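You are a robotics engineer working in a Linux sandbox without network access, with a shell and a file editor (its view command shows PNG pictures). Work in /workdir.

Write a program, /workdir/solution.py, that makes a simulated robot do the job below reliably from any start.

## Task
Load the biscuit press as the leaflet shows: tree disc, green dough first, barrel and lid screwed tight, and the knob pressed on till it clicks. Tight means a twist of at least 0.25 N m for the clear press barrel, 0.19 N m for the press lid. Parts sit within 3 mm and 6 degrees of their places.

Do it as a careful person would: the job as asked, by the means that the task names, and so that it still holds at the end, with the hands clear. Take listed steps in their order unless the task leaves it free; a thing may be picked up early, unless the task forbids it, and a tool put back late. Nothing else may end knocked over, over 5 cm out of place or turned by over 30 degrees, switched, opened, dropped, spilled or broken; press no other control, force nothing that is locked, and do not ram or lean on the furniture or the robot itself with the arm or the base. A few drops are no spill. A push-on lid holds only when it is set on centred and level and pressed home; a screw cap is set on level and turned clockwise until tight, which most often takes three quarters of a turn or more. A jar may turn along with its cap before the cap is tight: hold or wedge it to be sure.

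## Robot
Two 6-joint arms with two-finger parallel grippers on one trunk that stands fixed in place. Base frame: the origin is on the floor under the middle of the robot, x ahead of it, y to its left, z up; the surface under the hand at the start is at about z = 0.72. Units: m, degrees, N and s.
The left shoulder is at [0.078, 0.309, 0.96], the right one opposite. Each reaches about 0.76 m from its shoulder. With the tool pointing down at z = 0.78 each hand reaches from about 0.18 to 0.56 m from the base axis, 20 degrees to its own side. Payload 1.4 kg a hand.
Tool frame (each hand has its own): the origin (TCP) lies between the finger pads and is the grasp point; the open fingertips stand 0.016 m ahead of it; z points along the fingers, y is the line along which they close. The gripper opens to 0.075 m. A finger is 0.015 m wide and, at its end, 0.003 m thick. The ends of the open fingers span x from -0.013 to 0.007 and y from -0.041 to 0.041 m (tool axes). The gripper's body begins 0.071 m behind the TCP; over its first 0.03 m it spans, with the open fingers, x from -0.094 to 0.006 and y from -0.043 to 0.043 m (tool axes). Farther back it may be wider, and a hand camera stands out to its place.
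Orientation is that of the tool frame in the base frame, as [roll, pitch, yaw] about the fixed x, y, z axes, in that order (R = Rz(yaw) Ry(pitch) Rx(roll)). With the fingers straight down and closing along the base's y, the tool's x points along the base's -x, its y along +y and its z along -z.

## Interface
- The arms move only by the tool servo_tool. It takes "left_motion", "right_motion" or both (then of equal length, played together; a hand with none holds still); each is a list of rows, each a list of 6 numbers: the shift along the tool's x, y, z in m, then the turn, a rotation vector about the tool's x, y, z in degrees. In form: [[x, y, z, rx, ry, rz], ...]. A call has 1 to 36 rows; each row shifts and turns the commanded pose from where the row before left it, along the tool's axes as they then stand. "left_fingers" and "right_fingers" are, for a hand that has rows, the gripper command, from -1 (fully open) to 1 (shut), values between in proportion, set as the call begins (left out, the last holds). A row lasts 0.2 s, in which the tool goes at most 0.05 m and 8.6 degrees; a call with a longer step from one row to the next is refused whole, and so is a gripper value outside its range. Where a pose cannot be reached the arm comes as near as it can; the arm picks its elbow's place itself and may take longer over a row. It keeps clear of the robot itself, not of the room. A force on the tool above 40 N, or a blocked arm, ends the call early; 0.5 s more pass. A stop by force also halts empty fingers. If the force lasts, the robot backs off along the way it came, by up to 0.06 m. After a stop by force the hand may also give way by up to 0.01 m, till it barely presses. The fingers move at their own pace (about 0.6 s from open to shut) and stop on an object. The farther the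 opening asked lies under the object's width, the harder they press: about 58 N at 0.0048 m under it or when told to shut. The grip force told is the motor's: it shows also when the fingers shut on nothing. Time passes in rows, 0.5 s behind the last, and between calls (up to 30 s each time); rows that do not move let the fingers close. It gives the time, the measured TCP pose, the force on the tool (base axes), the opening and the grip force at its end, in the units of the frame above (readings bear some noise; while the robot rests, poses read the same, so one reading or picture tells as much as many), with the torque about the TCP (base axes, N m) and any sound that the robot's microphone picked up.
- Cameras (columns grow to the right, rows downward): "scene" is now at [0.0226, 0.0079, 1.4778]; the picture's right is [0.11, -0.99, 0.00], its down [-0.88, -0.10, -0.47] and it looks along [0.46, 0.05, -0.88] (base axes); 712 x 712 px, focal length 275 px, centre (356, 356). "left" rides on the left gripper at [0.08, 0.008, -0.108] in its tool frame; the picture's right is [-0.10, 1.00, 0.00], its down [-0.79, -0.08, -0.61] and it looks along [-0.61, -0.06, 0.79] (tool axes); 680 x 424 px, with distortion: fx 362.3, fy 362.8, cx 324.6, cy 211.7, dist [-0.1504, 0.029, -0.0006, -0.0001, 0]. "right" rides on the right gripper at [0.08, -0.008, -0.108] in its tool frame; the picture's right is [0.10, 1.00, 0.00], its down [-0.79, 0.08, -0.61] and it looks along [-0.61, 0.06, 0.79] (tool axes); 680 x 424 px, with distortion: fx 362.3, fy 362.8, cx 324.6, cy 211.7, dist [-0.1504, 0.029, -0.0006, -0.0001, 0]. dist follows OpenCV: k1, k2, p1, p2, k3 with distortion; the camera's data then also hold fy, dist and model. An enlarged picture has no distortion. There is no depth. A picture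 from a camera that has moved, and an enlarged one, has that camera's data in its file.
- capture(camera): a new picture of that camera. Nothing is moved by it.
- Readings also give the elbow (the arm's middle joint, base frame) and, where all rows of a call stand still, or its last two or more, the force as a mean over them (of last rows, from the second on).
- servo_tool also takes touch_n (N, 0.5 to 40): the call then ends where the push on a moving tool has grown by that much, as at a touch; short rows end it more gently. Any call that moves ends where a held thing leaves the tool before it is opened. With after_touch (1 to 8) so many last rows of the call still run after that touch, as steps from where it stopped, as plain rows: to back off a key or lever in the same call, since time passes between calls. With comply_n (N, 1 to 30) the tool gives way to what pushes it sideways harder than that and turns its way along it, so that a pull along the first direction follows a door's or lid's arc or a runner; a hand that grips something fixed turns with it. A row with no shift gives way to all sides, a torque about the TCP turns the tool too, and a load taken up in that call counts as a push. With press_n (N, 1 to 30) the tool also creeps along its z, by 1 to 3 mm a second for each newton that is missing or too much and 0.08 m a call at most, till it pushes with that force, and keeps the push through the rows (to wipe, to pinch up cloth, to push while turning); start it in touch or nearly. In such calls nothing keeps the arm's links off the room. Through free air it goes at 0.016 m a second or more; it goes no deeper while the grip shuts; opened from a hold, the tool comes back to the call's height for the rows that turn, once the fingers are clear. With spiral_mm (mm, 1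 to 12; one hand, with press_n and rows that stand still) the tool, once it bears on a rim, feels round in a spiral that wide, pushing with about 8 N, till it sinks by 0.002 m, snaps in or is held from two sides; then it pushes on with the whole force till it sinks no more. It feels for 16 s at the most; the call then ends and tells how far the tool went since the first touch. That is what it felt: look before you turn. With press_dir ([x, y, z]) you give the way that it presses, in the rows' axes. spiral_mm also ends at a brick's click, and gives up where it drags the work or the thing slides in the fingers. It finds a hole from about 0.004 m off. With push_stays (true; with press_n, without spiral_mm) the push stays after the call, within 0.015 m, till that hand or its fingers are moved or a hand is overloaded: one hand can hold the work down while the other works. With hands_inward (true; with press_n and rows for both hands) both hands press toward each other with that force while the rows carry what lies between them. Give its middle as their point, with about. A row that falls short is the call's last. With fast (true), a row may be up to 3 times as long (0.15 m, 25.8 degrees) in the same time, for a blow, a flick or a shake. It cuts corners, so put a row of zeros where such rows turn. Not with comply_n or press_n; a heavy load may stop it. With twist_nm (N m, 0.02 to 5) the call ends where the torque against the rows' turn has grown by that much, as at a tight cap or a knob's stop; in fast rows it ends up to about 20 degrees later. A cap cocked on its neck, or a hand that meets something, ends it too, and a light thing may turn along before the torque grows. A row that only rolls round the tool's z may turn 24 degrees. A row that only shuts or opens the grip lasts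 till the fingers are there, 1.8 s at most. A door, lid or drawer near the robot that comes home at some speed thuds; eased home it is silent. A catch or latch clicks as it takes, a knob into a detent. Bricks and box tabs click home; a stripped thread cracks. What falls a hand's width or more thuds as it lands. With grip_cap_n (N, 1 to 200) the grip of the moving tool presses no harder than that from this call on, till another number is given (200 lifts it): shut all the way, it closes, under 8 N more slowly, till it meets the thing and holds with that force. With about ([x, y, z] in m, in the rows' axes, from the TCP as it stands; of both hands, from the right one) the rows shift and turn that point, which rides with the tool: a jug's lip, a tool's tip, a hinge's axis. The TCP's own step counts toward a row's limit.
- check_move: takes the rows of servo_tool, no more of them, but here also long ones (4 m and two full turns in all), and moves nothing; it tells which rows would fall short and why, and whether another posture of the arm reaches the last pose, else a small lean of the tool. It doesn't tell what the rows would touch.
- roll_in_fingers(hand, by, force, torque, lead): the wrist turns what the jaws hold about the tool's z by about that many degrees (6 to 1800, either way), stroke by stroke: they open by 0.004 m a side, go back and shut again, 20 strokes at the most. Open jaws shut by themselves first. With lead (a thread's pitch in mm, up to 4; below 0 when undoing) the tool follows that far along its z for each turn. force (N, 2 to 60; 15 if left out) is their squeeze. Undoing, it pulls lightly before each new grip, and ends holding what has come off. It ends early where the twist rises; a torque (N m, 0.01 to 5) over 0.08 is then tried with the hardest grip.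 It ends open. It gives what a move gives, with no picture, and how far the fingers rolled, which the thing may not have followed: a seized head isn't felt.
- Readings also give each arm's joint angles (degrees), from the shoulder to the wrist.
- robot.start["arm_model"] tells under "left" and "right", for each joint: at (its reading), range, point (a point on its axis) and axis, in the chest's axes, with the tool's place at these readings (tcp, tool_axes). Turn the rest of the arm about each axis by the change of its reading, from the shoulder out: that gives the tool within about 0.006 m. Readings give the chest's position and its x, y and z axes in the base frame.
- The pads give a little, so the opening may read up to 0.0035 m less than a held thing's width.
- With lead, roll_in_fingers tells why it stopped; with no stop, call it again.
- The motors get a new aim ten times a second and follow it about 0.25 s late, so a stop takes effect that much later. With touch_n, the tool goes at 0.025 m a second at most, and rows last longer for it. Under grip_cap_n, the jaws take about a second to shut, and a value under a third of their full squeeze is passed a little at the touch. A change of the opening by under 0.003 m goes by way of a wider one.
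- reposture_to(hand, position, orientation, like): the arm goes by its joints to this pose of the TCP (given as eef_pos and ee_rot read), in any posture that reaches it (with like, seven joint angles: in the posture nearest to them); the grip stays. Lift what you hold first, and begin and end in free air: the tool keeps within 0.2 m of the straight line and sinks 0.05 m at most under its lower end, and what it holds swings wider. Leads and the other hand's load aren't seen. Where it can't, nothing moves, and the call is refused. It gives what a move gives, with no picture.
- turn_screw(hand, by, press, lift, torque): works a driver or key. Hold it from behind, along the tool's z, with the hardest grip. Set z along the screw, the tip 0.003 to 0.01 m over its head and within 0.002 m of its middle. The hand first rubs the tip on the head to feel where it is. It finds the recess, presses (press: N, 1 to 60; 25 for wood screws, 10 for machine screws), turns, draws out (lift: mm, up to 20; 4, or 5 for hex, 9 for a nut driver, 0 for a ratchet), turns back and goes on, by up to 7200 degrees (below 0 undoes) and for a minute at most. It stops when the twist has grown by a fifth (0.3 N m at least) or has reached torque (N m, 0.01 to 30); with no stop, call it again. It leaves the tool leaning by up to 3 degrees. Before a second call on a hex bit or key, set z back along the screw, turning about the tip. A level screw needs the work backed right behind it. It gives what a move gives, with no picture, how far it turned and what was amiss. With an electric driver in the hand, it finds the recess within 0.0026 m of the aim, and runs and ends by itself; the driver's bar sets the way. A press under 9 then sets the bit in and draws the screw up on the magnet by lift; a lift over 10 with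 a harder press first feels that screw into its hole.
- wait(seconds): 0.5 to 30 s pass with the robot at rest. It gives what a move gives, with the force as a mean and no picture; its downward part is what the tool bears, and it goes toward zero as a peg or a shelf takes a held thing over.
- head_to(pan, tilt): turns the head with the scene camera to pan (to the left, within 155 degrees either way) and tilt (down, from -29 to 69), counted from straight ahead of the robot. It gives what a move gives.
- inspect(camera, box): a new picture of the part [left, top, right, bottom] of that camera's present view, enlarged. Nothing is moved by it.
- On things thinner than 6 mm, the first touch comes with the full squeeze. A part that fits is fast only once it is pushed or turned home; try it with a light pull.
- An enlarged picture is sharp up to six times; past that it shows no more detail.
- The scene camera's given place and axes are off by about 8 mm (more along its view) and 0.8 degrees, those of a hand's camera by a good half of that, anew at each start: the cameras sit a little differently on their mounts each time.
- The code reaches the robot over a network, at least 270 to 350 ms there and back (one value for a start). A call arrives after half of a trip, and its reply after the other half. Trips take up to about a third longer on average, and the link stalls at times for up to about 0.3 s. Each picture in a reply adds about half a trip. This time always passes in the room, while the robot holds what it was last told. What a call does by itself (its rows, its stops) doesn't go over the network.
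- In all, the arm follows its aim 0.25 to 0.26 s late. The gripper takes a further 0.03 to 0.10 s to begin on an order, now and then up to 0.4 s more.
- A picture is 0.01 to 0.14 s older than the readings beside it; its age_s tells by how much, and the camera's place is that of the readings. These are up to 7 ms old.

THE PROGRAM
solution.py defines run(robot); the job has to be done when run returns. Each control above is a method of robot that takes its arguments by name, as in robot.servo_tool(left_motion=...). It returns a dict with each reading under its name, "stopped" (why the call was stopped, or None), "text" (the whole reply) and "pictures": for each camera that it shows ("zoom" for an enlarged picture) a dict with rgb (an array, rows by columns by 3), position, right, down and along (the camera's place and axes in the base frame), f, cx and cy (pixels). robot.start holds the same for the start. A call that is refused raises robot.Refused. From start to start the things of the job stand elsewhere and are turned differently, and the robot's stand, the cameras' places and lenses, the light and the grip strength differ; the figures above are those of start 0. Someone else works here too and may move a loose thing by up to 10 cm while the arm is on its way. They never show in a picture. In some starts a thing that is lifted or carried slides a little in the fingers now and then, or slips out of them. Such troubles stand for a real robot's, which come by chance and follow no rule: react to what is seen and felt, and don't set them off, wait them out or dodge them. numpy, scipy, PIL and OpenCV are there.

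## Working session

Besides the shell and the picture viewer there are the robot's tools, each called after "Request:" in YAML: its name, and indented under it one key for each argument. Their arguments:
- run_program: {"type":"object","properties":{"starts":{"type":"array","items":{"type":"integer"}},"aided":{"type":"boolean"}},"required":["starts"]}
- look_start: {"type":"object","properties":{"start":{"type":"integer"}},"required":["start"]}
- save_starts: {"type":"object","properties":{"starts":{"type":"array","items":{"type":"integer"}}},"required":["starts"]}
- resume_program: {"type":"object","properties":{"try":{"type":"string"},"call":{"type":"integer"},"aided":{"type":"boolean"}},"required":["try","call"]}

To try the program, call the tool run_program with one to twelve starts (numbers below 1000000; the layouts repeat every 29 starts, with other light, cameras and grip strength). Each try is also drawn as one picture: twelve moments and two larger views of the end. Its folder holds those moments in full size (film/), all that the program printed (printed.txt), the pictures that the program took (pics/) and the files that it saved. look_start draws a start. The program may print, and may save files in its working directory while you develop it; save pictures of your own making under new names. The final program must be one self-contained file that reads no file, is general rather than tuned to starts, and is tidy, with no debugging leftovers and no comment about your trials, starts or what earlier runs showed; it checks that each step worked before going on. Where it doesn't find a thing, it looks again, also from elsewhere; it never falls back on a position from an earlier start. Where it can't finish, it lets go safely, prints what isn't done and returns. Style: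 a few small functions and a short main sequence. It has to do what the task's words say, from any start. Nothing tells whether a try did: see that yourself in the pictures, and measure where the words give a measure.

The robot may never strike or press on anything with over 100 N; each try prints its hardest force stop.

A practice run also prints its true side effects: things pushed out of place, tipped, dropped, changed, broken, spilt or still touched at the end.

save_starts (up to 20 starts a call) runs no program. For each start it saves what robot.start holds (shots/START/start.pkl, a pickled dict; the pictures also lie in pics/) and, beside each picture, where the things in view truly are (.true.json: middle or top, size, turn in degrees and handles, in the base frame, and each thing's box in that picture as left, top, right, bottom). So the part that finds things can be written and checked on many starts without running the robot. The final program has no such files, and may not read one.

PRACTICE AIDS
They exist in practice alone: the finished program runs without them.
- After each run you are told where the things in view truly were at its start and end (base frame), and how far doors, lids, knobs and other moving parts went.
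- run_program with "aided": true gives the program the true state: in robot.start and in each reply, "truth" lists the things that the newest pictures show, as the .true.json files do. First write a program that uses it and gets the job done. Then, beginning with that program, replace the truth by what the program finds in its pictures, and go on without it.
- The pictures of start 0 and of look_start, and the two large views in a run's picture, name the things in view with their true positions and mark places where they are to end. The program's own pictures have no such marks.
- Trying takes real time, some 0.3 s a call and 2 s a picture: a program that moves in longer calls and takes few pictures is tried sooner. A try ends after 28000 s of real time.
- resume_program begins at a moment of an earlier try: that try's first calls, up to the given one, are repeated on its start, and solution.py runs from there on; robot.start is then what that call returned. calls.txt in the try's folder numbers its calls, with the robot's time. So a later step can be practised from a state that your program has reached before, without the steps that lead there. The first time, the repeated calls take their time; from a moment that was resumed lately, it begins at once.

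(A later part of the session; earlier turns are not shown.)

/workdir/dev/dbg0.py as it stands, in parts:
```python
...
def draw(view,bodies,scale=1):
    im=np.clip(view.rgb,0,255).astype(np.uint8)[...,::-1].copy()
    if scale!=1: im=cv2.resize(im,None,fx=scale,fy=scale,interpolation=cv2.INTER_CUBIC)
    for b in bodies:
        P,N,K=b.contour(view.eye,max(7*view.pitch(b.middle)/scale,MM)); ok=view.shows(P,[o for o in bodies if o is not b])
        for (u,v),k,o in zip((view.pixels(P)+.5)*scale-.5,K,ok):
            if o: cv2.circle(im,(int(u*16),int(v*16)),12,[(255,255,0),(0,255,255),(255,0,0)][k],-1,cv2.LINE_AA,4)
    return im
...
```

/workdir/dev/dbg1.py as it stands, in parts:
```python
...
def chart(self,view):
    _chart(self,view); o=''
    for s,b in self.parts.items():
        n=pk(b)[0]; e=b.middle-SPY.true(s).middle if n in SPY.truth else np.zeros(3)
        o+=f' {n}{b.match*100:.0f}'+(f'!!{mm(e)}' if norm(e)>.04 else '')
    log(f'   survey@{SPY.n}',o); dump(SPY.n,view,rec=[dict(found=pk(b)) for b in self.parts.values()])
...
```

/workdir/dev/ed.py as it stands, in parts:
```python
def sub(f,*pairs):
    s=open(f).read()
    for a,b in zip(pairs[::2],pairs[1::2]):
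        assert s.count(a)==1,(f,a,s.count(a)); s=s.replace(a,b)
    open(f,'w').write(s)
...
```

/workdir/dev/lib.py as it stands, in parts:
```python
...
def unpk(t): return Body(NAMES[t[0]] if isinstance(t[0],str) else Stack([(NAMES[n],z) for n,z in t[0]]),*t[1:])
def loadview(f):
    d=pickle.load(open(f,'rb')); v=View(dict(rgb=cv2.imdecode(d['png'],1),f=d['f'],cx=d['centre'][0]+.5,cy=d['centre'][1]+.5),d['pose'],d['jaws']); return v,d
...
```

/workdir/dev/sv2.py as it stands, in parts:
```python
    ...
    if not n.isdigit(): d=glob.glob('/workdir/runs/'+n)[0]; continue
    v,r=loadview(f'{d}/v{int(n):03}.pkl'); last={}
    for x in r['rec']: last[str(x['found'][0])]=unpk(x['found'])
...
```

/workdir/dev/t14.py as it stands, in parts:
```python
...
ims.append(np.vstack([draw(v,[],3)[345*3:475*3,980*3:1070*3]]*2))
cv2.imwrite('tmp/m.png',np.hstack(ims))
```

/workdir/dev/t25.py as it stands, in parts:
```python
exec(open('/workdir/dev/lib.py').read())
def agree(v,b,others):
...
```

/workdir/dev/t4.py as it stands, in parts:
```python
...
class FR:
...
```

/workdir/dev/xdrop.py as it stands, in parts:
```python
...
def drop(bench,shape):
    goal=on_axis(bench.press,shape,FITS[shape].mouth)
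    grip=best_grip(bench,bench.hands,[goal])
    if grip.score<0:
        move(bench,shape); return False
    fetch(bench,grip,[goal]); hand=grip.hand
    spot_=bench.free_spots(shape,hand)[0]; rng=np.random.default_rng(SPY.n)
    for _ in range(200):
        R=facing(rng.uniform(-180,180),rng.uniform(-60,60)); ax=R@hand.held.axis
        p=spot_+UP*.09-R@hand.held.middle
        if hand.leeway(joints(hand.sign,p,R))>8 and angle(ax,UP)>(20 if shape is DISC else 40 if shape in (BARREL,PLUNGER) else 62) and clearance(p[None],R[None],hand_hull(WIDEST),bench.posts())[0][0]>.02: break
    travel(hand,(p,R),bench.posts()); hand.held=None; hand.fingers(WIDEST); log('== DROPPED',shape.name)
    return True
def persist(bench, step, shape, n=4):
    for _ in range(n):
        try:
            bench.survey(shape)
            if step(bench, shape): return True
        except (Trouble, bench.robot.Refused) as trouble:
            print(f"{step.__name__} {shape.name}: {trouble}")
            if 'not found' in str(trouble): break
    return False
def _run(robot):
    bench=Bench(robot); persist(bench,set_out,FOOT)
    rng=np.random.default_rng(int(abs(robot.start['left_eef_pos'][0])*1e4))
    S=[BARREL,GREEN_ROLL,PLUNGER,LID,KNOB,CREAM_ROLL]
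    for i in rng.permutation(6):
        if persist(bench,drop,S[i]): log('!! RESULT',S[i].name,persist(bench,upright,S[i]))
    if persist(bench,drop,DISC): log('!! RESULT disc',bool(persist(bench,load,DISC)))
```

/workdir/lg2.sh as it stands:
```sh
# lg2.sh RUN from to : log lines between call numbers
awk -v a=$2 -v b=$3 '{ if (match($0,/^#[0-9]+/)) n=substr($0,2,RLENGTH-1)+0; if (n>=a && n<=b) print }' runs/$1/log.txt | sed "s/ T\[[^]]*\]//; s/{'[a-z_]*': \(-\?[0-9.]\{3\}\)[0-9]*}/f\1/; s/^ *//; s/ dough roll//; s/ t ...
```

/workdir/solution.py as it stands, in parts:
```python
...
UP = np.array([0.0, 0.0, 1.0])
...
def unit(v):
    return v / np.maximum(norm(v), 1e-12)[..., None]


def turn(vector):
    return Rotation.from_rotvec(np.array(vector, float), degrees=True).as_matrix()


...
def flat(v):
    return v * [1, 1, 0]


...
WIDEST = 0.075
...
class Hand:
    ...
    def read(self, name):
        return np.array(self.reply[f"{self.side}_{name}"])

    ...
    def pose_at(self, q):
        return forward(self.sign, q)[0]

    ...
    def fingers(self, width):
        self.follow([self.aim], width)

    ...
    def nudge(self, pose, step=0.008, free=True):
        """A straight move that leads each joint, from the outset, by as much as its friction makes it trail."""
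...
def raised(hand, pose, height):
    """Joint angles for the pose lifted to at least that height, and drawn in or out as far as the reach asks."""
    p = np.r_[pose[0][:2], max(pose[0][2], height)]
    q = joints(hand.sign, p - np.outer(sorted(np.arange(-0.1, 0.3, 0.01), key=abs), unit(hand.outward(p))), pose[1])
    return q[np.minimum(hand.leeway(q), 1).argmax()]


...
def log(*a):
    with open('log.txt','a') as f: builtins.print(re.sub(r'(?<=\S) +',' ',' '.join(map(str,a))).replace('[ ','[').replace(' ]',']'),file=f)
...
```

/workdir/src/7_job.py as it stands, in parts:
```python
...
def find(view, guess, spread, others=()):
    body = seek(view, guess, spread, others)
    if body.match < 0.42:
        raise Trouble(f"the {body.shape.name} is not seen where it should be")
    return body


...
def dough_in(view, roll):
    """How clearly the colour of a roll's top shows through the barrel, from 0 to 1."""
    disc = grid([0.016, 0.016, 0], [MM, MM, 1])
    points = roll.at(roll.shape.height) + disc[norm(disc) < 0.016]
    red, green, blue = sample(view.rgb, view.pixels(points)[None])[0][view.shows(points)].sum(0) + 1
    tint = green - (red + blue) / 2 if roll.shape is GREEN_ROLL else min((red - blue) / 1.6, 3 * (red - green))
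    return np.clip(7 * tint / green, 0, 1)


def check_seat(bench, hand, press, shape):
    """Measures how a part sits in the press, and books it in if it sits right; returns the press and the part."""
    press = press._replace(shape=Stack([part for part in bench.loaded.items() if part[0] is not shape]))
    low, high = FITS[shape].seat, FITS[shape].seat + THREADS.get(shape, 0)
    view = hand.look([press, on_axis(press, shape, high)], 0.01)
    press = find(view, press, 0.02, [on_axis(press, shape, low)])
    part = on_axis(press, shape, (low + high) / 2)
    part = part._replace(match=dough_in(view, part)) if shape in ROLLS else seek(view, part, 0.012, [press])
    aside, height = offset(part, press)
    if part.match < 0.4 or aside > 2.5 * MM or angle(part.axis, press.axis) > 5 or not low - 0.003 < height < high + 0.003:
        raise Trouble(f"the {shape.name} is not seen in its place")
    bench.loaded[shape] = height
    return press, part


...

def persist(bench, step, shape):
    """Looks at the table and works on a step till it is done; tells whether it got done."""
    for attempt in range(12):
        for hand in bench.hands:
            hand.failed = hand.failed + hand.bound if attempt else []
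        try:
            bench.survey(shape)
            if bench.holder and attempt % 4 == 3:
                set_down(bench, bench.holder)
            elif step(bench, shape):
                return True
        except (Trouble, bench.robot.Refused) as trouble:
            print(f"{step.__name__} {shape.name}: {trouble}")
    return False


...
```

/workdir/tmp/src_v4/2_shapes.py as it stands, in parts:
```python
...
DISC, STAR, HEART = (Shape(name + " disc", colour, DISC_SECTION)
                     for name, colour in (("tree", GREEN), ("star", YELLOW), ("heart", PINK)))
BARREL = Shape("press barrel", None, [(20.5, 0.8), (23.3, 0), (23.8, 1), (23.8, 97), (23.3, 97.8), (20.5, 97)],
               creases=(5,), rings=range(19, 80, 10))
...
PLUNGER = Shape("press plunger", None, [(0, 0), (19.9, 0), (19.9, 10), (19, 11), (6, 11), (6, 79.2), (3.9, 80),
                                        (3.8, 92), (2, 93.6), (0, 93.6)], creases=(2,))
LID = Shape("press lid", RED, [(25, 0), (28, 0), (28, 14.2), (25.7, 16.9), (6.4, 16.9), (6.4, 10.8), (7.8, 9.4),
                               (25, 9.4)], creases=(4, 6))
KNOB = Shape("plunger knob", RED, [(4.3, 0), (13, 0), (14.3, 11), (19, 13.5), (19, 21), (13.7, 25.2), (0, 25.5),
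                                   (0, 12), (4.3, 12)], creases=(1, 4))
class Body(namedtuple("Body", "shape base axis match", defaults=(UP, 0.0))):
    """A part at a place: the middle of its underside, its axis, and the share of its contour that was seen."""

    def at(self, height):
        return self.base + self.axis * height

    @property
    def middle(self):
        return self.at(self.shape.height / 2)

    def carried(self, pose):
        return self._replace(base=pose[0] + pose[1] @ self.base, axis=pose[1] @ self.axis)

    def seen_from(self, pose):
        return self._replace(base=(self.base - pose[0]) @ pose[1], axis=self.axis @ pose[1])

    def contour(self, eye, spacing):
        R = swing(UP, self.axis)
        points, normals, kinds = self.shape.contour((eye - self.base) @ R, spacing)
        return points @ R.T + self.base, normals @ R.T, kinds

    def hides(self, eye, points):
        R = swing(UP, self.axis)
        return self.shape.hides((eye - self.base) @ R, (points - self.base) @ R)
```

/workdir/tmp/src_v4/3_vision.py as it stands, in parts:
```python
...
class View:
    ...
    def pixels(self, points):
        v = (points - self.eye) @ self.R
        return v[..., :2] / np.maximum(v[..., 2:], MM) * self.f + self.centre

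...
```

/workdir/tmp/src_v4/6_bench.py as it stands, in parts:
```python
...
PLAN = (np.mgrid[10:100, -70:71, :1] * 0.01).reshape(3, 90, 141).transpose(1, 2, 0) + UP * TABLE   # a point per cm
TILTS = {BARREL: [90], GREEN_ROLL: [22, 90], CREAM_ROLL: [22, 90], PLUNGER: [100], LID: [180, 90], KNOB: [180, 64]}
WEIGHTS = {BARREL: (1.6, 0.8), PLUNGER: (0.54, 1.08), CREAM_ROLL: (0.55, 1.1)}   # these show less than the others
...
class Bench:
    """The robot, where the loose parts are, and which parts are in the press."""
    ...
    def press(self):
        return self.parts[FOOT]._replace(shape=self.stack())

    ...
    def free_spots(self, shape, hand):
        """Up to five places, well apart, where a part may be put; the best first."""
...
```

```bash
cd /workdir; python3 - <<'E'
exec(open('dev/ed.py').read())
sub('src/2_shapes.py','''    def carried(self, pose):''','''    @property
    def seen(self):
        return self.match > (0.33 if len(self.shape.rings) else 0.47)

    def carried(self, pose):''')
sub('src/7_job.py','    if body.match < 0.42:','    if not body.seen:','if part.match < 0.4 or aside','if not part.seen or aside','np.clip(7 * tint / green, 0, 1)','np.clip(8 * tint / green, 0, 1)')
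sub('src/6_bench.py','TILTS = {BARREL: [90],','TILTS = {BARREL: [90],')
s=open('dev/xdrop.py').read()
i=s.index("    spot_=bench"); j=s.index("def persist")
s=s[:i]+'''    rng=np.random.default_rng(SPY.n); p,R=hand.pose
    hand.nudge((p+UP*.05,R),.02)
    pose=p+UP*rng.uniform(.07,.12)+unit(flat(bench.press.base-p))*rng.uniform(0,.04),turn(np.r_[rng.normal(0,9,2),0])@R
    hand.nudge(hand.pose_at(raised(hand,pose,0)),.02); hand.fingers(WIDEST); log('== DROPPED',shape.name)
    return True
'''+s[j:]
i=s.index("    S=[BARREL")
s=s[:i]+'''    S=[BARREL,GREEN_ROLL,PLUNGER,LID,KNOB,CREAM_ROLL]
    if persist(bench,drop,DISC): log('!! RESULT disc',bool(persist(bench,load,DISC)))
    for i in rng.permutation(6):
        if persist(bench,drop,S[i]): log('!! RESULT',S[i].name,persist(bench,upright,S[i]))
'''
s=s.replace("""    for _ in range(n):
        try:""","""    for attempt in range(n):
        for hand in bench.hands: hand.failed = hand.failed + hand.bound if attempt else []
        try:""").replace('n=4','n=5')
open('dev/xdrop2.py','w').write(s)
E
sh mk.sh dev/xdrop2.py; echo "LIMIT=1500" >> solution.py
```

```text
(no output)
```

Request:
run_program:
  starts: [33,35,36,38,39,41,44,46]
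  aided: true

```text
start 33: the program ran to its end; ended at 927 s after 476 calls; force stops 0; side effects: press barrel on the floor; picture: runs/043_start33/film.png
truly, at the start (base frame, m): biscuit press foot middle [0.48, -0.143, 0.733], turned -148.0 degrees; tree disc middle [0.66, 0.073, 0.741], turned -135.0 degrees; green dough roll middle [0.594, -0.075, 0.737], turned 109.0 degrees; cream dough roll middle [0.519, 0.049, 0.737], turned 55.0 degrees; press plunger middle [0.499, -0.264, 0.767], turned 116.0 degrees; clear press barrel middle [0.405, -0.027, 0.769], turned -84.0 degrees; press lid middle [0.463, -0.432, 0.728], turned 17.0 degrees; plunger knob middle [0.308, -0.101, 0.733], turned -43.0 degrees
truly, at the end (base frame, m): biscuit press foot middle [0.311, 0.025, 0.733], turned -61.0 degrees; tree disc middle [0.632, 0.094, 0.732], turned -108.0 degrees; green dough roll middle [0.571, -0.019, 0.737], turned 108.0 degrees; cream dough roll middle [0.537, 0.07, 0.737], turned 52.0 degrees; press plunger middle [0.477, -0.226, 0.767], turned 117.0 degrees; clear press barrel middle [0.57, 0.345, 0.024], turned -91.0 degrees; press lid middle [0.493, -0.437, 0.728], turned 17.0 degrees; plunger knob middle [0.409, 0.16, 0.733], turned 58.0 degrees
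load tree disc: the tree disc is not seen in its place
load tree disc: the tree disc is not seen in its place
load tree disc: the tree disc is not seen in its place
load tree disc: the tree disc is not seen in its place
load tree disc: the tree disc is not seen in its place
upright press barrel: not found

start 35: the program ran to its end; ended at 948 s after 445 calls; force stops 0; side effects: none; picture: runs/043_start35/film.png
truly, at the start (base frame, m): biscuit press foot middle [0.45, -0.323, 0.733], turned -86.0 degrees; tree disc middle [0.345, 0.102, 0.741], turned -74.0 degrees; green dough roll middle [0.645, 0.095, 0.737], turned -12.0 degrees; cream dough roll middle [0.55, 0.121, 0.745], turned 132.0 degrees; press plunger middle [0.652, -0.06, 0.767], turned 3.0 degrees; clear press barrel middle [0.413, -0.13, 0.769], turned -160.0 degrees; press lid middle [0.518, -0.136, 0.728], turned 87.0 degrees; plunger knob middle [0.584, -0.286, 0.733], turned 10.0 degrees; heart disc middle [0.323, 0.179, 0.741], turned -74.0 degrees; dough board middle [0.517, 0.141, 0.724], turned -7.0 degrees; disc holder middle [0.345, 0.102, 0.73], turned 16.0 degrees; star disc middle [0.367, 0.025, 0.741], turned -74.0 degrees
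truly, at the end (base frame, m): biscuit press foot middle [0.326, -0.077, 0.733], turned 31.0 degrees; tree disc middle [0.325, -0.076, 0.735], turned 91.0 degrees; green dough roll middle [0.654, 0.109, 0.737], turned -11.0 degrees; cream dough roll middle [0.596, 0.012, 0.737], turned -59.0 degrees; press plunger middle [0.362, -0.452, 0.732], turned 121.0 degrees; clear press barrel middle [0.475, -0.219, 0.769], turned -36.0 degrees; press lid middle [0.507, -0.141, 0.728], turned 84.0 degrees; plunger knob middle [0.568, -0.278, 0.733], turned -111.0 degrees; heart disc middle [0.335, 0.18, 0.732], turned -72.0 degrees
load tree disc: the fingers missed the tree disc
upright press plunger: the press plunger is not seen where it should be
upright press plunger: the press plunger is not seen where it should be
upright press plunger: the press plunger is not seen where it should be
upright plunger knob: not found

start 36: the program ran to its end; ended at 960 s after 495 calls; force stops 0; side effects: press barrel on the floor; picture: runs/043_start36/film.png
truly, at the start (base frame, m): biscuit press foot middle [0.508, -0.095, 0.733], turned -117.0 degrees; tree disc middle [0.388, 0.111, 0.741], turned -110.0 degrees; green dough roll middle [0.5, -0.206, 0.737], turned 25.0 degrees; cream dough roll middle [0.613, -0.107, 0.737], turned 169.0 degrees; press plunger middle [0.5, -0.295, 0.767], turned 157.0 degrees; clear press barrel middle [0.62, -0.47, 0.769], turned -100.0 degrees; press lid middle [0.384, -0.059, 0.728], turned -173.0 degrees; plunger knob middle [0.392, -0.437, 0.733], turned -161.0 degrees; star disc middle [0.361, 0.035, 0.741], turned -110.0 degrees; disc holder middle [0.388, 0.111, 0.73], turned -20.0 degrees; heart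 disc middle [0.415, 0.186, 0.741], turned -110.0 degrees; dough board middle [0.56, 0.11, 0.724], turned 0.0 degrees
truly, at the end (base frame, m): biscuit press foot middle [0.383, -0.179, 0.733], turned -126.0 degrees; tree disc middle [0.386, 0.096, 0.74], turned -113.0 degrees; green dough roll middle [0.506, -0.175, 0.737], turned 25.0 degrees; cream dough roll middle [0.628, -0.15, 0.737], turned 169.0 degrees; press plunger middle [0.463, -0.415, 0.767], turned -79.0 degrees; clear press barrel middle [-0.302, -0.566, 0.024], turned 51.0 degrees; press lid middle [0.4, -0.073, 0.728], turned -173.0 degrees; plunger knob middle [0.392, -0.437, 0.733], turned -161.0 degrees; heart disc middle [0.415, 0.186, 0.741], turned -110.0 degrees
load tree disc: the tree disc is not seen in its place
load tree disc: the tree disc is not seen in its place
load tree disc: the tree disc is not seen in its place
load tree disc: the tree disc is not seen in its place
load tree disc: the tree disc is not seen in its place
upright press plunger: the fingers missed the press plunger
upright press plunger: the press plunger is not seen where it should be
upright press barrel: not found
drop plunger knob: out of time
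drop plunger knob: out of time
drop plunger knob: out of time
drop plunger knob: out of time
drop plunger knob: out of time

start 38: the program ran to its end; ended at 822 s after 523 calls; force stops 0; side effects: none; picture: runs/043_start38/film.png
truly, at the start (base frame, m): biscuit press foot middle [0.534, -0.188, 0.733], turned 39.0 degrees; tree disc middle [0.458, 0.356, 0.741], turned -116.0 degrees; green dough roll middle [0.563, 0.013, 0.737], turned -44.0 degrees; cream dough roll middle [0.67, 0.127, 0.737], turned -10.0 degrees; press plunger middle [0.474, -0.012, 0.767], turned -88.0 degrees; clear press barrel middle [0.586, 0.144, 0.769], turned -141.0 degrees; press lid middle [0.468, 0.154, 0.728], turned 82.0 degrees; plunger knob middle [0.492, 0.079, 0.733], turned 152.0 degrees; star disc middle [0.423, 0.284, 0.741], turned -116.0 degrees; disc holder middle [0.458, 0.356, 0.73], turned -26.0 degrees; heart disc middle [0.493, 0.428, 0.741], turned -116.0 degrees; dough board middle [0.61, 0.31, 0.724], turned 0.0 degrees
truly, at the end (base frame, m): biscuit press foot middle [0.342, -0.015, 0.733], turned 79.0 degrees; tree disc middle [0.457, 0.338, 0.74], turned -145.0 degrees; green dough roll middle [0.529, 0.051, 0.737], turned -43.0 degrees; cream dough roll middle [0.641, 0.182, 0.737], turned -10.0 degrees; press plunger middle [0.434, -0.002, 0.767], turned -90.0 degrees; clear press barrel middle [0.396, 0.494, 0.769], turned 162.0 degrees; press lid middle [0.485, -0.246, 0.728], turned -41.0 degrees; plunger knob middle [0.5, -0.026, 0.733], turned -134.0 degrees; heart disc middle [0.493, 0.428, 0.741], turned -116.0 degrees; disc holder middle [0.458, 0.356, 0.73], turned -26.0 degrees; star disc middle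 [0.423, 0.284, 0.741], turned -116.0 degrees; dough board middle [0.61, 0.31, 0.724], turned 0.0 degrees; icing pen pack middle [0.5, -0.84, 0.75], turned -95.0 degrees; sprinkle tin middle [0.41, -0.88, 0.753], turned -90.0 degrees
load tree disc: the tree disc is not seen in its place
load tree disc: the tree disc is not seen in its place
load tree disc: the tree disc is not seen in its place
load tree disc: the tree disc is not seen in its place
load tree disc: the tree disc is not seen in its place
drop plunger knob: the plunger knob is not where it was

start 39: the program ran to its end; ended at 948 s after 426 calls; force stops 0; side effects: none; picture: runs/043_start39/film.png
truly, at the start (base frame, m): biscuit press foot middle [0.494, -0.274, 0.733], turned 147.0 degrees; tree disc middle [0.395, 0.206, 0.741], turned -102.0 degrees; green dough roll middle [0.611, 0.163, 0.737], turned 137.0 degrees; cream dough roll middle [0.394, -0.159, 0.737], turned -83.0 degrees; press plunger middle [0.335, -0.429, 0.767], turned 162.0 degrees; clear press barrel middle [0.256, -0.338, 0.769], turned 59.0 degrees; press lid middle [0.457, -0.059, 0.728], turned -58.0 degrees; plunger knob middle [0.334, -0.03, 0.733], turned -99.0 degrees; star disc middle [0.379, 0.128, 0.741], turned -102.0 degrees; disc holder middle [0.395, 0.206, 0.73], turned -12.0 degrees; dough board middle [0.51, 0.16, 0.724], turned 0.0 degrees; heart disc middle [0.411, 0.284, 0.741], turned -102.0 degrees
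truly, at the end (base frame, m): biscuit press foot middle [0.349, 0.029, 0.733], turned -114.0 degrees; tree disc middle [0.401, 0.171, 0.736], turned -80.0 degrees; green dough roll middle [0.61, 0.114, 0.737], turned 138.0 degrees; cream dough roll middle [0.358, -0.112, 0.737], turned -83.0 degrees; press plunger middle [0.341, -0.389, 0.732], turned 114.0 degrees; clear press barrel middle [0.345, -0.221, 0.769], turned 86.0 degrees; press lid middle [0.457, -0.059, 0.728], turned -58.0 degrees; plunger knob middle [0.258, -0.092, 0.733], turned -125.0 degrees; heart disc middle [0.41, 0.285, 0.741], turned -102.0 degrees; disc holder middle [0.394, 0.206, 0.73], turned -12.0 degrees; star disc middle [0.378, 0.128, 0.741], turned -102.0 degrees
load tree disc: the tree disc is not seen in its place
load tree disc: the tree disc is not seen in its place
load tree disc: the tree disc is not seen in its place
load tree disc: the tree disc is not seen in its place
load tree disc: the tree disc is not seen in its place
upright press plunger: not found
drop press lid: out of time
drop press lid: out of time
drop press lid: out of time
drop press lid: out of time
drop press lid: out of time

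start 41: the program ran to its end; ended at 951 s after 560 calls; force stops 0; side effects: none; picture: runs/043_start41/film.png
truly, at the start (base frame, m): biscuit press foot middle [0.519, -0.124, 0.733], turned -9.0 degrees; tree disc middle [0.417, 0.333, 0.741], turned -84.0 degrees; green dough roll middle [0.617, 0.285, 0.745], turned -98.0 degrees; cream dough roll middle [0.218, 0.162, 0.737], turned -164.0 degrees; press plunger middle [0.317, 0.193, 0.767], turned 40.0 degrees; clear press barrel middle [0.467, -0.246, 0.769], turned 32.0 degrees; press lid middle [0.523, 0.035, 0.728], turned 111.0 degrees; plunger knob middle [0.369, 0.104, 0.733], turned 15.0 degrees; star disc middle [0.425, 0.253, 0.741], turned -84.0 degrees; disc holder middle [0.417, 0.333, 0.73], turned 6.0 degrees; heart disc middle [0.409, 0.412, 0.741], turned -84.0 degrees; dough board middle [0.602, 0.285, 0.724], turned -21.0 degrees
truly, at the end (base frame, m): biscuit press foot middle [0.392, -0.053, 0.733], turned 12.0 degrees; tree disc middle [0.417, 0.314, 0.739], turned -83.0 degrees; green dough roll middle [0.336, 0.03, 0.737], turned -133.0 degrees; cream dough roll middle [0.371, 0.056, 0.737], turned 117.0 degrees; press plunger middle [0.445, 0.153, 0.767], turned -7.0 degrees; clear press barrel middle [0.449, -0.214, 0.769], turned 67.0 degrees; press lid middle [0.501, 0.02, 0.728], turned 116.0 degrees; plunger knob middle [0.528, 0.147, 0.733], turned -128.0 degrees; heart disc middle [0.408, 0.412, 0.741], turned -84.0 degrees; disc holder middle [0.416, 0.333, 0.73], turned 6.0 degrees; star disc middle [0.424, 0.253, 0.741], turned -84.0 degrees; icing pen pack middle [0.4, -0.84, 0.75], turned -95.0 degrees; dough board middle [0.602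, 0.285, 0.724], turned -21.0 degrees; sprinkle tin middle [0.31, -0.88, 0.753], turned -90.0 degrees; ginger star pack middle [0.495, -0.845, 0.753], turned -86.0 degrees
load tree disc: the tree disc is not seen in its place
load tree disc: the tree disc is not seen in its place
load tree disc: the tree disc is not seen in its place
load tree disc: the tree disc is not seen in its place
load tree disc: the tree disc is not seen in its place

start 44: the program ran to its end; ended at 1123 s after 677 calls; force stops 0; side effects: none; picture: runs/043_start44/film.png
truly, at the start (base frame, m): biscuit press foot middle [0.48, 0.144, 0.733], turned -148.0 degrees; tree disc middle [0.278, 0.161, 0.741], turned -61.0 degrees; green dough roll middle [0.412, 0.215, 0.737], turned -75.0 degrees; cream dough roll middle [0.213, 0.34, 0.737], turned 154.0 degrees; press plunger middle [0.607, -0.042, 0.767], turned -93.0 degrees; clear press barrel middle [0.426, 0.071, 0.769], turned 51.0 degrees; press lid middle [0.53, 0.265, 0.728], turned -113.0 degrees; plunger knob middle [0.598, 0.184, 0.733], turned -36.0 degrees; heart disc middle [0.24, 0.231, 0.741], turned -61.0 degrees; disc holder middle [0.278, 0.161, 0.73], turned 29.0 degrees; star disc middle [0.317, 0.091, 0.741], turned -61.0 degrees; dough board middle [0.354, 0.368, 0.724], turned 45.0 degrees; leaflet middle [0.623, 0.506, 0.853], turned -47.0 degrees
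truly, at the end (base frame, m): biscuit press foot middle [0.413, -0.064, 0.733], turned -33.0 degrees; tree disc middle [0.413, -0.064, 0.735], turned -48.0 degrees; green dough roll middle [0.419, 0.151, 0.737], turned -76.0 degrees; cream dough roll middle [0.443, 0.057, 0.737], turned -138.0 degrees; press plunger middle [0.503, 0.183, 0.767], turned 152.0 degrees; clear press barrel middle [0.465, -0.24, 0.769], turned -97.0 degrees; press lid middle [0.366, 0.22, 0.728], turned -15.0 degrees; plunger knob middle [0.488, 0.26, 0.733], turned 137.0 degrees; star disc middle [0.317, 0.091, 0.741], turned -61.0 degrees; disc holder middle [0.278, 0.161, 0.73], turned 29.0 degrees; dough board middle [0.354, 0.368, 0.724], turned 45.0 degrees; heart disc middle [0.24, 0.231, 0.741], turned -61.0 degrees; leaflet middle [0.623, 0.506, 0.853], turned -47.0 degrees
set_out press foot: the left arm was stopped
upright press plunger: the left arm was stopped
upright press plunger: out of time
upright press plunger: out of time

start 46: the program ran to its end; ended at 443 s after 314 calls; force stops 0; side effects: none; picture: runs/043_start46/film.png
truly, at the start (base frame, m): biscuit press foot middle [0.339, -0.074, 0.733], turned 114.0 degrees; tree disc middle [0.362, 0.112, 0.741], turned -88.0 degrees; green dough roll middle [0.591, 0.33, 0.737], turned -99.0 degrees; cream dough roll middle [0.544, 0.235, 0.745], turned 83.0 degrees; press plunger middle [0.609, -0.127, 0.767], turned -174.0 degrees; clear press barrel middle [0.53, -0.107, 0.769], turned 108.0 degrees; press lid middle [0.486, -0.25, 0.728], turned -139.0 degrees; plunger knob middle [0.469, 0.024, 0.733], turned 121.0 degrees; heart disc middle [0.359, 0.192, 0.741], turned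 -88.0 degrees; disc holder middle [0.362, 0.112, 0.73], turned 2.0 degrees; star disc middle [0.366, 0.032, 0.741], turned -88.0 degrees; dough board middle [0.534, 0.191, 0.724], turned 24.0 degrees
truly, at the end (base frame, m): biscuit press foot middle [0.339, -0.074, 0.733], turned 114.0 degrees; tree disc middle [0.339, -0.075, 0.735], turned -63.0 degrees; green dough roll middle [0.594, 0.301, 0.737], turned -99.0 degrees; cream dough roll middle [0.524, 0.204, 0.745], turned 83.0 degrees; press plunger middle [0.448, -0.109, 0.767], turned -144.0 degrees; clear press barrel middle [0.385, -0.381, 0.769], turned 69.0 degrees; press lid middle [0.473, -0.252, 0.728], turned -148.0 degrees; plunger knob middle [0.459, 0.186, 0.733], turned 172.0 degrees; heart disc middle [0.358, 0.193, 0.741], turned -88.0 degrees
```

```bash
cd /workdir; python3 dev/dr.py 043
```

```text
_start33
   tree: view1@62 view2@65 view3@70 view4@75 view5@80 view6@85 !!  the tree is not seen in its place view1@99 view2@102 view3@107 view4@113 view5@118 view6@123 !!  the tree is not seen in its place view1@136 view2@139 view3@144 view4@149 view5@154 view6@159 !!  the tree is not seen in its place view1@172 view2@175 view3@180 view4@185 view5@190 view6@195 !!  the tree is not seen in its place view1@208 view2@211 view3@216 view4@221 view5@226 view6@231 !!  the tree is not seen in its place False
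   green: @266 t0/0 m1.38 True
   lid: @290 t0/0 m1.43 True
   knob: @317 t65/63 m1.18 l40s53 r65s-inf <kno> l40s53 @342 t0/0 m1.39 True
   plunger: @366 t0/0 m1.21 True
   cream: @388 t0/0 m1.51 True
   barrel: @413 t90/90 m1.57 l65s29 r65s-68 <bar> l65s29 view1@453 view2@456 view3@461 view4@466 view5@471 view6@476 !!  not found False
_start35
   tree: l25s52 <tre> l25s52 !!  the fingers missed the tree r0s51 <tre> r0s52 True
   barrel: @136 t90/90 m1.60 l65s-inf r65s49 <bar> r65s49 @159 t0/0 m1.62 True
   lid: @185 t0/0 m1.44 True
   green: @208 t0/0 m1.11 True
   plunger: @262 t102/100 m0.99 l60s-110 r65s-48 l75s-94 r105s50 <plu> r105s50 view1@289 view2@292 view3@297 view4@302 view5@307 view6@312 plunger106!! @312 t106/100 m1.06 l65s-inf r65s-inf l45s-inf r125s43 <plu> !!  the plunger is not seen where it should be view1@325 view2@328 plunger92!! @328 t100/100 m0.92 l65s-inf r65s-inf l45s-inf r115s32 <plu> !!  the plunger is not seen where it should be plunger93!! @337 t105/100 m0.93 l65s-inf r65s-inf l45s-inf r135s39 <plu> !!  the plunger is not seen where it should be plunger92!! @347 t102/100 m0.92 l65s-inf r65s-inf l45s-inf r105s-48 l65s-inf r35s44 <kno> r35s44 False
   knob: view1@397 view2@400 view3@405 view4@410 view5@415 view6@420 plunger93!! !!  not found False
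   cream: plunger0!! @445 t0/180 m1.44 True
_start36
   tree: view1@58 view2@61 view3@66 view4@71 view5@76 view6@81 !!  the tree is not seen in its place view1@93 view2@96 view3@101 view4@106 view5@111 view6@116 !!  the tree is not seen in its place view1@130 view2@133 view3@138 view4@143 view5@148 view6@153 !!  the tree is not seen in its place view1@167 view2@170 view3@175 view4@180 view5@185 view6@190 !!  the tree is not seen in its place view1@202 view2@205 view3@210 view4@215 view5@220 view6@225 !!  the tree is not seen in its place False
   lid: @261 t0/0 m1.44 True
   green: @285 t0/0 m1.27 True
   cream: @311 t0/0 m1.44 True
   plunger: @335 t102/100 m0.94 l60s-62 r65s-59 l55s-73 r135s36 <plu> r135s32 !!  the fingers missed the plunger plunger94!! @354 t97/100 m0.94 l65s-inf r65s29 <plu> !!  the plunger is not seen where it should be @364 t100/100 m0.93 l60s-58 r65s-56 l55s-66 r95s41 <plu> r95s42 @392 t102/100 m1.12 l55s-57 r55s44 <plu> r55s45 @421 t0/0 m1.26 True
   barrel: view1@472 view2@475 view3@480 view4@485 view5@490 view6@495 !!  not found False
_start38
   tree: view1@63 view2@66 view3@71 view4@76 view5@81 view6@86 !!  the tree is not seen in its place view1@103 view2@106 view3@111 view4@116 view5@121 view6@126 !!  the tree is not seen in its place view1@143 view2@146 view3@151 view4@156 view5@161 view6@166 !!  the tree is not seen in its place view1@182 view2@185 view3@190 view4@195 view5@200 view6@205 !!  the tree is not seen in its place view1@221 view2@224 view3@229 view4@234 view5@239 view6@244 !!  the tree is not seen in its place False
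   knob: @294 t0/0 m1.00 True
   plunger: @320 t0/0 m1.36 True
   green: @346 t0/0 m1.19 True
   barrel: @393 t90/90 m1.36 l45s51 r65s-inf <bar> l45s52 @423 t0/0 m1.43 True
   cream: @450 t0/0 m1.34 True
   lid: @474 t180/180 m1.38 l135s41 r135s44 <lid> r135s44 @500 t90/90 m1.34 l65s-inf r45s51 <lid> r45s51 @523 t0/0 m1.44 True
_start39
   tree: view1@60 view2@63 view3@68 view4@73 view5@78 view6@83 !!  the tree is not seen in its place view1@95 view2@98 view3@103 view4@108 view5@113 view6@118 !!  the tree is not seen in its place view1@130 view2@133 view3@138 view4@143 view5@148 view6@153 !!  the tree is not seen in its place view1@165 view2@168 view3@173 view4@178 view5@183 view6@188 !!  the tree is not seen in its place view1@200 view2@203 view3@208 view4@213 view5@218 view6@223 !!  the tree is not seen in its place False
   plunger: @252 t102/100 m1.02 l65s-inf r65s-inf l45s-inf r95s50 <plu> r95s50 view1@279 view2@282 view3@287 view4@292 view5@297 view6@302 !!  not found False
   green: @326 t0/0 m1.27 True
   cream: @349 t0/0 m1.35 True
   knob: @375 t0/180 m1.39 True
   barrel: @399 t94/90 m1.09 l65s-inf r65s46 <bar> r65s46 @426 t0/180 m1.42 True
_start41
   tree: view1@59 view2@62 view3@67 view4@72 view5@77 view6@82 !!  the tree is not seen in its place view1@94 view2@97 view3@102 view4@107 view5@112 view6@117 !!  the tree is not seen in its place view1@129 view2@132 view3@137 view4@142 view5@147 view6@152 !!  the tree is not seen in its place view1@164 view2@167 view3@172 view4@177 view5@182 view6@187 !!  the tree is not seen in its place view1@199 view2@202 view3@207 view4@212 view5@217 view6@222 !!  the tree is not seen in its place False
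   lid: @253 t0/0 m1.40 True
   green: @276 t89/91 m1.10 l65s-119 r65s-inf l105s48 r45s-inf <gre> l105s48 @299 t89/91 m1.26 l50s41 r65s-inf <gre> l50s39 @334 t0/0 m1.38 True
   plunger: @356 t101/100 m1.32 l65s-inf r65s-61 l115s45 r105s39 <plu> l115s45 @381 t101/100 m1.26 l65s24 r60s-65 <plu> l60s26 @416 t0/0 m1.29 True
   knob: @443 t0/180 m1.31 True
   barrel: @465 t90/90 m1.60 l65s-inf r65s-inf l45s-inf r105s50 <bar> r105s50 @489 t93/90 m1.10 l65s33 r60s49 <bar> r60s49 @514 t0/0 m1.66 True
   cream: @560 t0/0 m1.21 True
_start44
   tree: l15s55 <tre> l15s55 True
   green: @129 t0/0 m1.26 True
   lid: @154 t180/180 m1.32 l135s-37 r45s-inf l145s51 r45s-inf <lid> l145s51 @179 t180/180 m1.37 l145s-29 r115s-448 l175s52 r115s-448 <lid> l175s52 @204 t180/180 m1.37 l145s-29 r115s-451 l175s51 r115s-451 <lid> l175s51 @227 t180/180 m1.36 l145s-29 r115s-444 l175s50 r115s-444 <lid> l175s50 @250 t180/180 m1.37 l145s-29 r115s-452 l175s50 r115s-452 <lid> l175s50 False
   barrel: @293 t90/90 m1.68 l65s-64 r50s31 <bar> r55s33 @321 t0/180 m1.59 True
   knob: @348 t180/180 m1.31 l135s-36 r45s-inf l145s49 r45s-inf <kno> l145s49 @374 t180/180 m1.32 l135s-49 r135s-66 l175s52 r135s30 <kno> l175s52 @398 t180/180 m1.31 l135s-38 r125s-197 l155s51 r125s-197 <kno> l155s51 @424 t180/180 m1.33 l135s-37 r125s-200 l175s50 r125s-200 <kno> l175s51 @448 t180/180 m1.31 l135s-44 r125s-197 l175s50 r125s-197 <kno> l175s50 False
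   cream: @523 t0/0 m1.43 True
   plunger: @576 t101/100 m1.06 l60s-73 r65s-inf l85s-51 r125s26 <plu> r115s26 view1@609 view2@612 view3@617 @617 t102/100 m1.06 l55s39 r55s32 <plu> l55s39 !!  the left arm was stopped view1@642 view2@645 view3@650 plunger104!! @650 t102/100 m1.04 l60s26 r60s24 <plu> l60s28 !!  out of time !!  out of time False
_start46
   tree: view1@37 l15s55 <tre> l15s55 True
   knob: @99 t0/180 m1.28 True
   barrel: @127 t0/0 m1.59 True
   green: @151 t0/0 m1.36 True
   lid: @176 t0/0 m1.44 True
   plunger: @201 t100/100 m1.11 l55s-96 r65s-inf l105s-75 r145s-48 l35s54 r20s58 <bar> r15s58 @226 t100/100 m1.10 l55s-99 r65s-inf l105s-77 r135s27 <plu> r135s25 @259 t100/100 m1.00 l65s-inf r60s44 <plu> r60s44 @291 t0/0 m1.28 True
   cream: @314 t0/0 m1.21 True
```

```bash
cd /workdir; cat > dev/crop.py <<'E'
# crop.py name run:n ... : crops around the true place of a part
exec(open('/workdir/dev/lib.py').read())
ims=[]
for a in sys.argv[2:]:
    r,n=a.split(':'); v,d=loadview(glob.glob(f'runs/{r}')[0]+f'/v{int(n):03}.pkl'); name=sys.argv[1]
    if 'truth' in d: t=d['truth'][name]
    else:
        import re
        L=open(glob.glob(f'runs/{r}')[0]+'/log.txt').read(); L=L[:L.index(f'survey@{n} ')]; m=re.findall(r'\|'+name+r' (\[.*?\]) y(\S+) t(\d+)',L)[-1]; t=(np.array(eval(m[0]))/1e3,m[1],m[2])
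    u=v.pixels(np.array(t[0])); im=cv2.getRectSubPix(np.clip(v.rgb,0,255).astype(np.uint8)[...,::-1].copy(),(170,170),tuple(map(float,u))); im=cv2.resize(im,None,fx=2,fy=2,interpolation=cv2.INTER_CUBIC)
    cv2.putText(im,f'{a} t{t[2]}',(3,14),0,.5,(0,0,255),1); ims.append(im)
while len(ims)%4: ims.append(ims[0]*0)
cv2.imwrite('tmp/m.png',np.vstack([np.hstack(ims[i:i+4]) for i in range(0,len(ims),4)]))
E
python3 dev/crop.py tree 043*33:62 043*36:58 043*38:63 043*39:60 043*41:59 043*46:37 043*39:68 043*41:67; grep -B4 -A2 "left the tool\|stopped in" runs/043_start44/log.txt | cut -c1-250; sh lg2.sh 043_start33 414 447 200 | grep -v see@
```

```text
   see@19 foot [474.3 140. 721.8] a[-0.1 -0.1] m0.95 d [-0. 0.1 -0.1]
#21 t32.7 l [477.8 137.9 752.5] F[-1 0 1] T[-0.01, 0.01, 0.01] w74.9 g0 
#22 t34.4 l [477.5 138.4 751.2] F[1 0 2] T[-0.02, -0.03, -0.04] w55.8 g52 {'left_fingers': 1.0} |foot [481, 144, 733] y-148.0 t0
== set_down 
#24 t37.1 l [477.9 140.4 884.6] F[1 -1 0] T[0.0, 0.04, -0.01] w0.0 g40 stopped in row 8 (left hand): the held thing left the tool; the commanded pose is now the measured one |foot [478, 152, 733] y-150.0 t0
!! set_out press foot: the left arm was stopped
#25 t38.3 l [477.9 140.5 884.6] F[0 -1 1] T[0.02, -0.02, 0.0] w15.1 g0 {'left_fingers': 0.6} 
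--
   see@627 plunger [370.3 -148.3 745.8] a[-78.5 -63.5] m0.92 d [-0. 0.4 0.1]
#629 t985.1 l [335.2 -104. 749.1] F[-1 0 1] T[0.01, 0.02, 0.06] w41.8 g0 
#630 t986.3 l [335.4 -103.7 749.] F[0 -1 1] T[0.04, -0.01, -0.01] w10.4 g52 {'left_fingers': 1.0} |plunger [348, -106, 732] y44.0 t100
== set_down 
#632 t988.9 l [336.9 -105.3 882.8] F[0 -1 2] T[0.02, 0.03, -0.02] w0.0 g39 stopped in row 8 (left hand): the held thing left the tool; the commanded pose is now the measured one |plunger [335, -88, 732] y45.0 t100
!! upright press plunger: the left arm was stopped
#633 t990.1 l [337. -105. 882.5] F[0 -1 0] T[0.01, 0.0, 0.01] w15.1 g0 {'left_fingers': 0.6} 
#415 l [386.4 -21. 910.2] F[1 -2 2] w74.5 g0 f-1.0 
#417 l [331.8 -81.6 896.3] F[0 0 0] w74.5 g0 f-1.0 
#419 l [326. -80.9 822.6] F[1 -1 -1] w74.5 g0 
drift [-22.2 3.4 4.2] -> [-24.5 5.4 6.7] offs [0. 0. 0. 2.5 0.2 1.5]
GRIP l 65 s29
#422 l [321.2 -76.4 838.7] F[4 -4 0] w74.5 g0 
#424 l [323.2 -79.1 810.1] F[1 -1 0] w74.5 g0 
#427 l [323.1 -78.5 759.8] F[0 0 1] w74.5 g0 
#428 l [324.2 -79.5 759.5] F[1 -1 0] w74.5 g0 
#429 l [323.4 -80.1 759.9] F[3 -4 -1] w74.5 g0 
#430 l [324.3 -79. 759.] F[0 0 0] w74.5 g0 
#431 l [324.3 -79. 759.1] F[1 -1 0] w74.5 g0 
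#432 l [324. -78.1 759.6] F[3 -4 -2] w74.5 g0 
#433 l [323.5 -77. 760.2] F[0 0 0] w46.2 g55 f1.0 |barrel [300, -92, 745] y-41.0 t90
== set_down 
#435 l [331.2 313.4 937.1] F[1 1 -1] w46.2 g55 |barrel [350, 308, 905] y-149.0 t163
#437 l [323.5 355.4 940.2] F[2 2 -2] w46.2 g55 |barrel [335, 348, 907] y-127.0 t179
#439 l [323.1 356.5 832.7] F[-1 0 0] w46.2 g55 |barrel [337, 348, 800] y-125.0 t179
#442 l [325.3 356.8 802.4] F[-1 0 0] w46.2 g56 |barrel [341, 349, 770] y-125.0 t178
#443 l [325.8 356.8 801.7] F[0 0 -1] w46.2 g54 |barrel [341, 350, 769] y-125.0 t178
#444 l [325.9 357. 801.7] F[0 1 -1] w75.0 g0 f-1.0 heard: thud |barrel [554, 345, 35] y-85.0 t81
#446 l [315.1 516.8 967.6] F[1 1 1] w75.0 g0 f-1.0 |barrel [570, 345, 24] y-91.0 t90
#447 l [318.4 518.3 973.] F[2 1 0] w75.0 g0 
view1@453
view2@456
```

View /workdir/tmp/m.png

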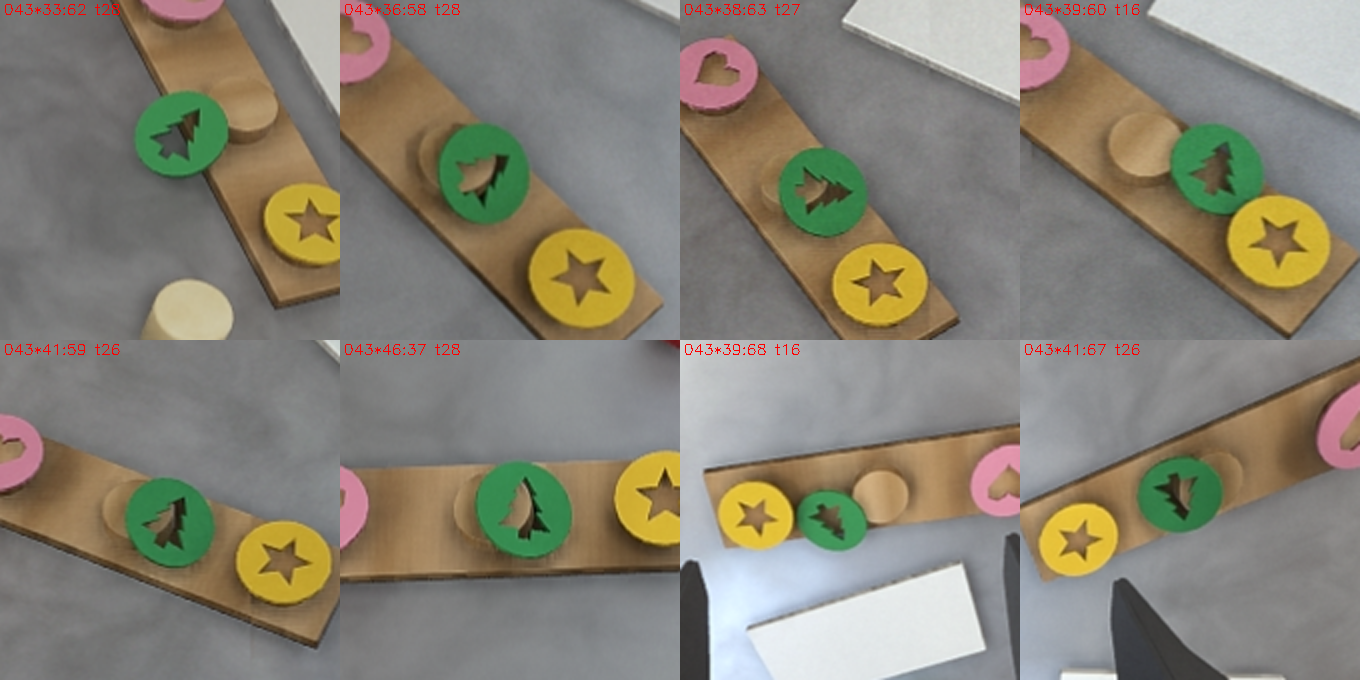

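```bash
cd /workdir; cat > dev/t24.py <<'E'
exec(open('/workdir/dev/t4.py').read().split("if __name")[0])
ims=[]
for f in sys.argv[1:]:
    v,d=loadview(f)
    b=Bench(FR(1)); b.parts={unpk(r['found']).shape:unpk(r['found']) for r in d['rec']}
    b.needed=BARREL; b.chart(v); im=draw(v,[])
    for p,r in zip(v.pixels(PLAN)[::2,::2].reshape(-1,2),b.room[::2,::2].ravel()):
        if r>.049: cv2.circle(im,tuple(p.astype(int)),2,(0,200,0),-1)
    for h,c in zip(b.hands,[(255,0,0),(0,0,255)]):
        for s in b.free_spots(BARREL,h): cv2.circle(im,tuple(v.pixels(s).astype(int)),12,c,3)
    ims.append(cv2.resize(im,None,fx=.7,fy=.7))
cv2.imwrite('tmp/m2.png',np.vstack(ims))
E
python3 dev/t24.py runs/043_start33/v413.pkl runs/043_start44/v204.pkl; python3 dev/crop.py plunger 043*35:289 043*35:292 043*35:307 043*35:312 043*39:279 043*39:282 043*39:297 043*39:302
```

```text
(no output)
```

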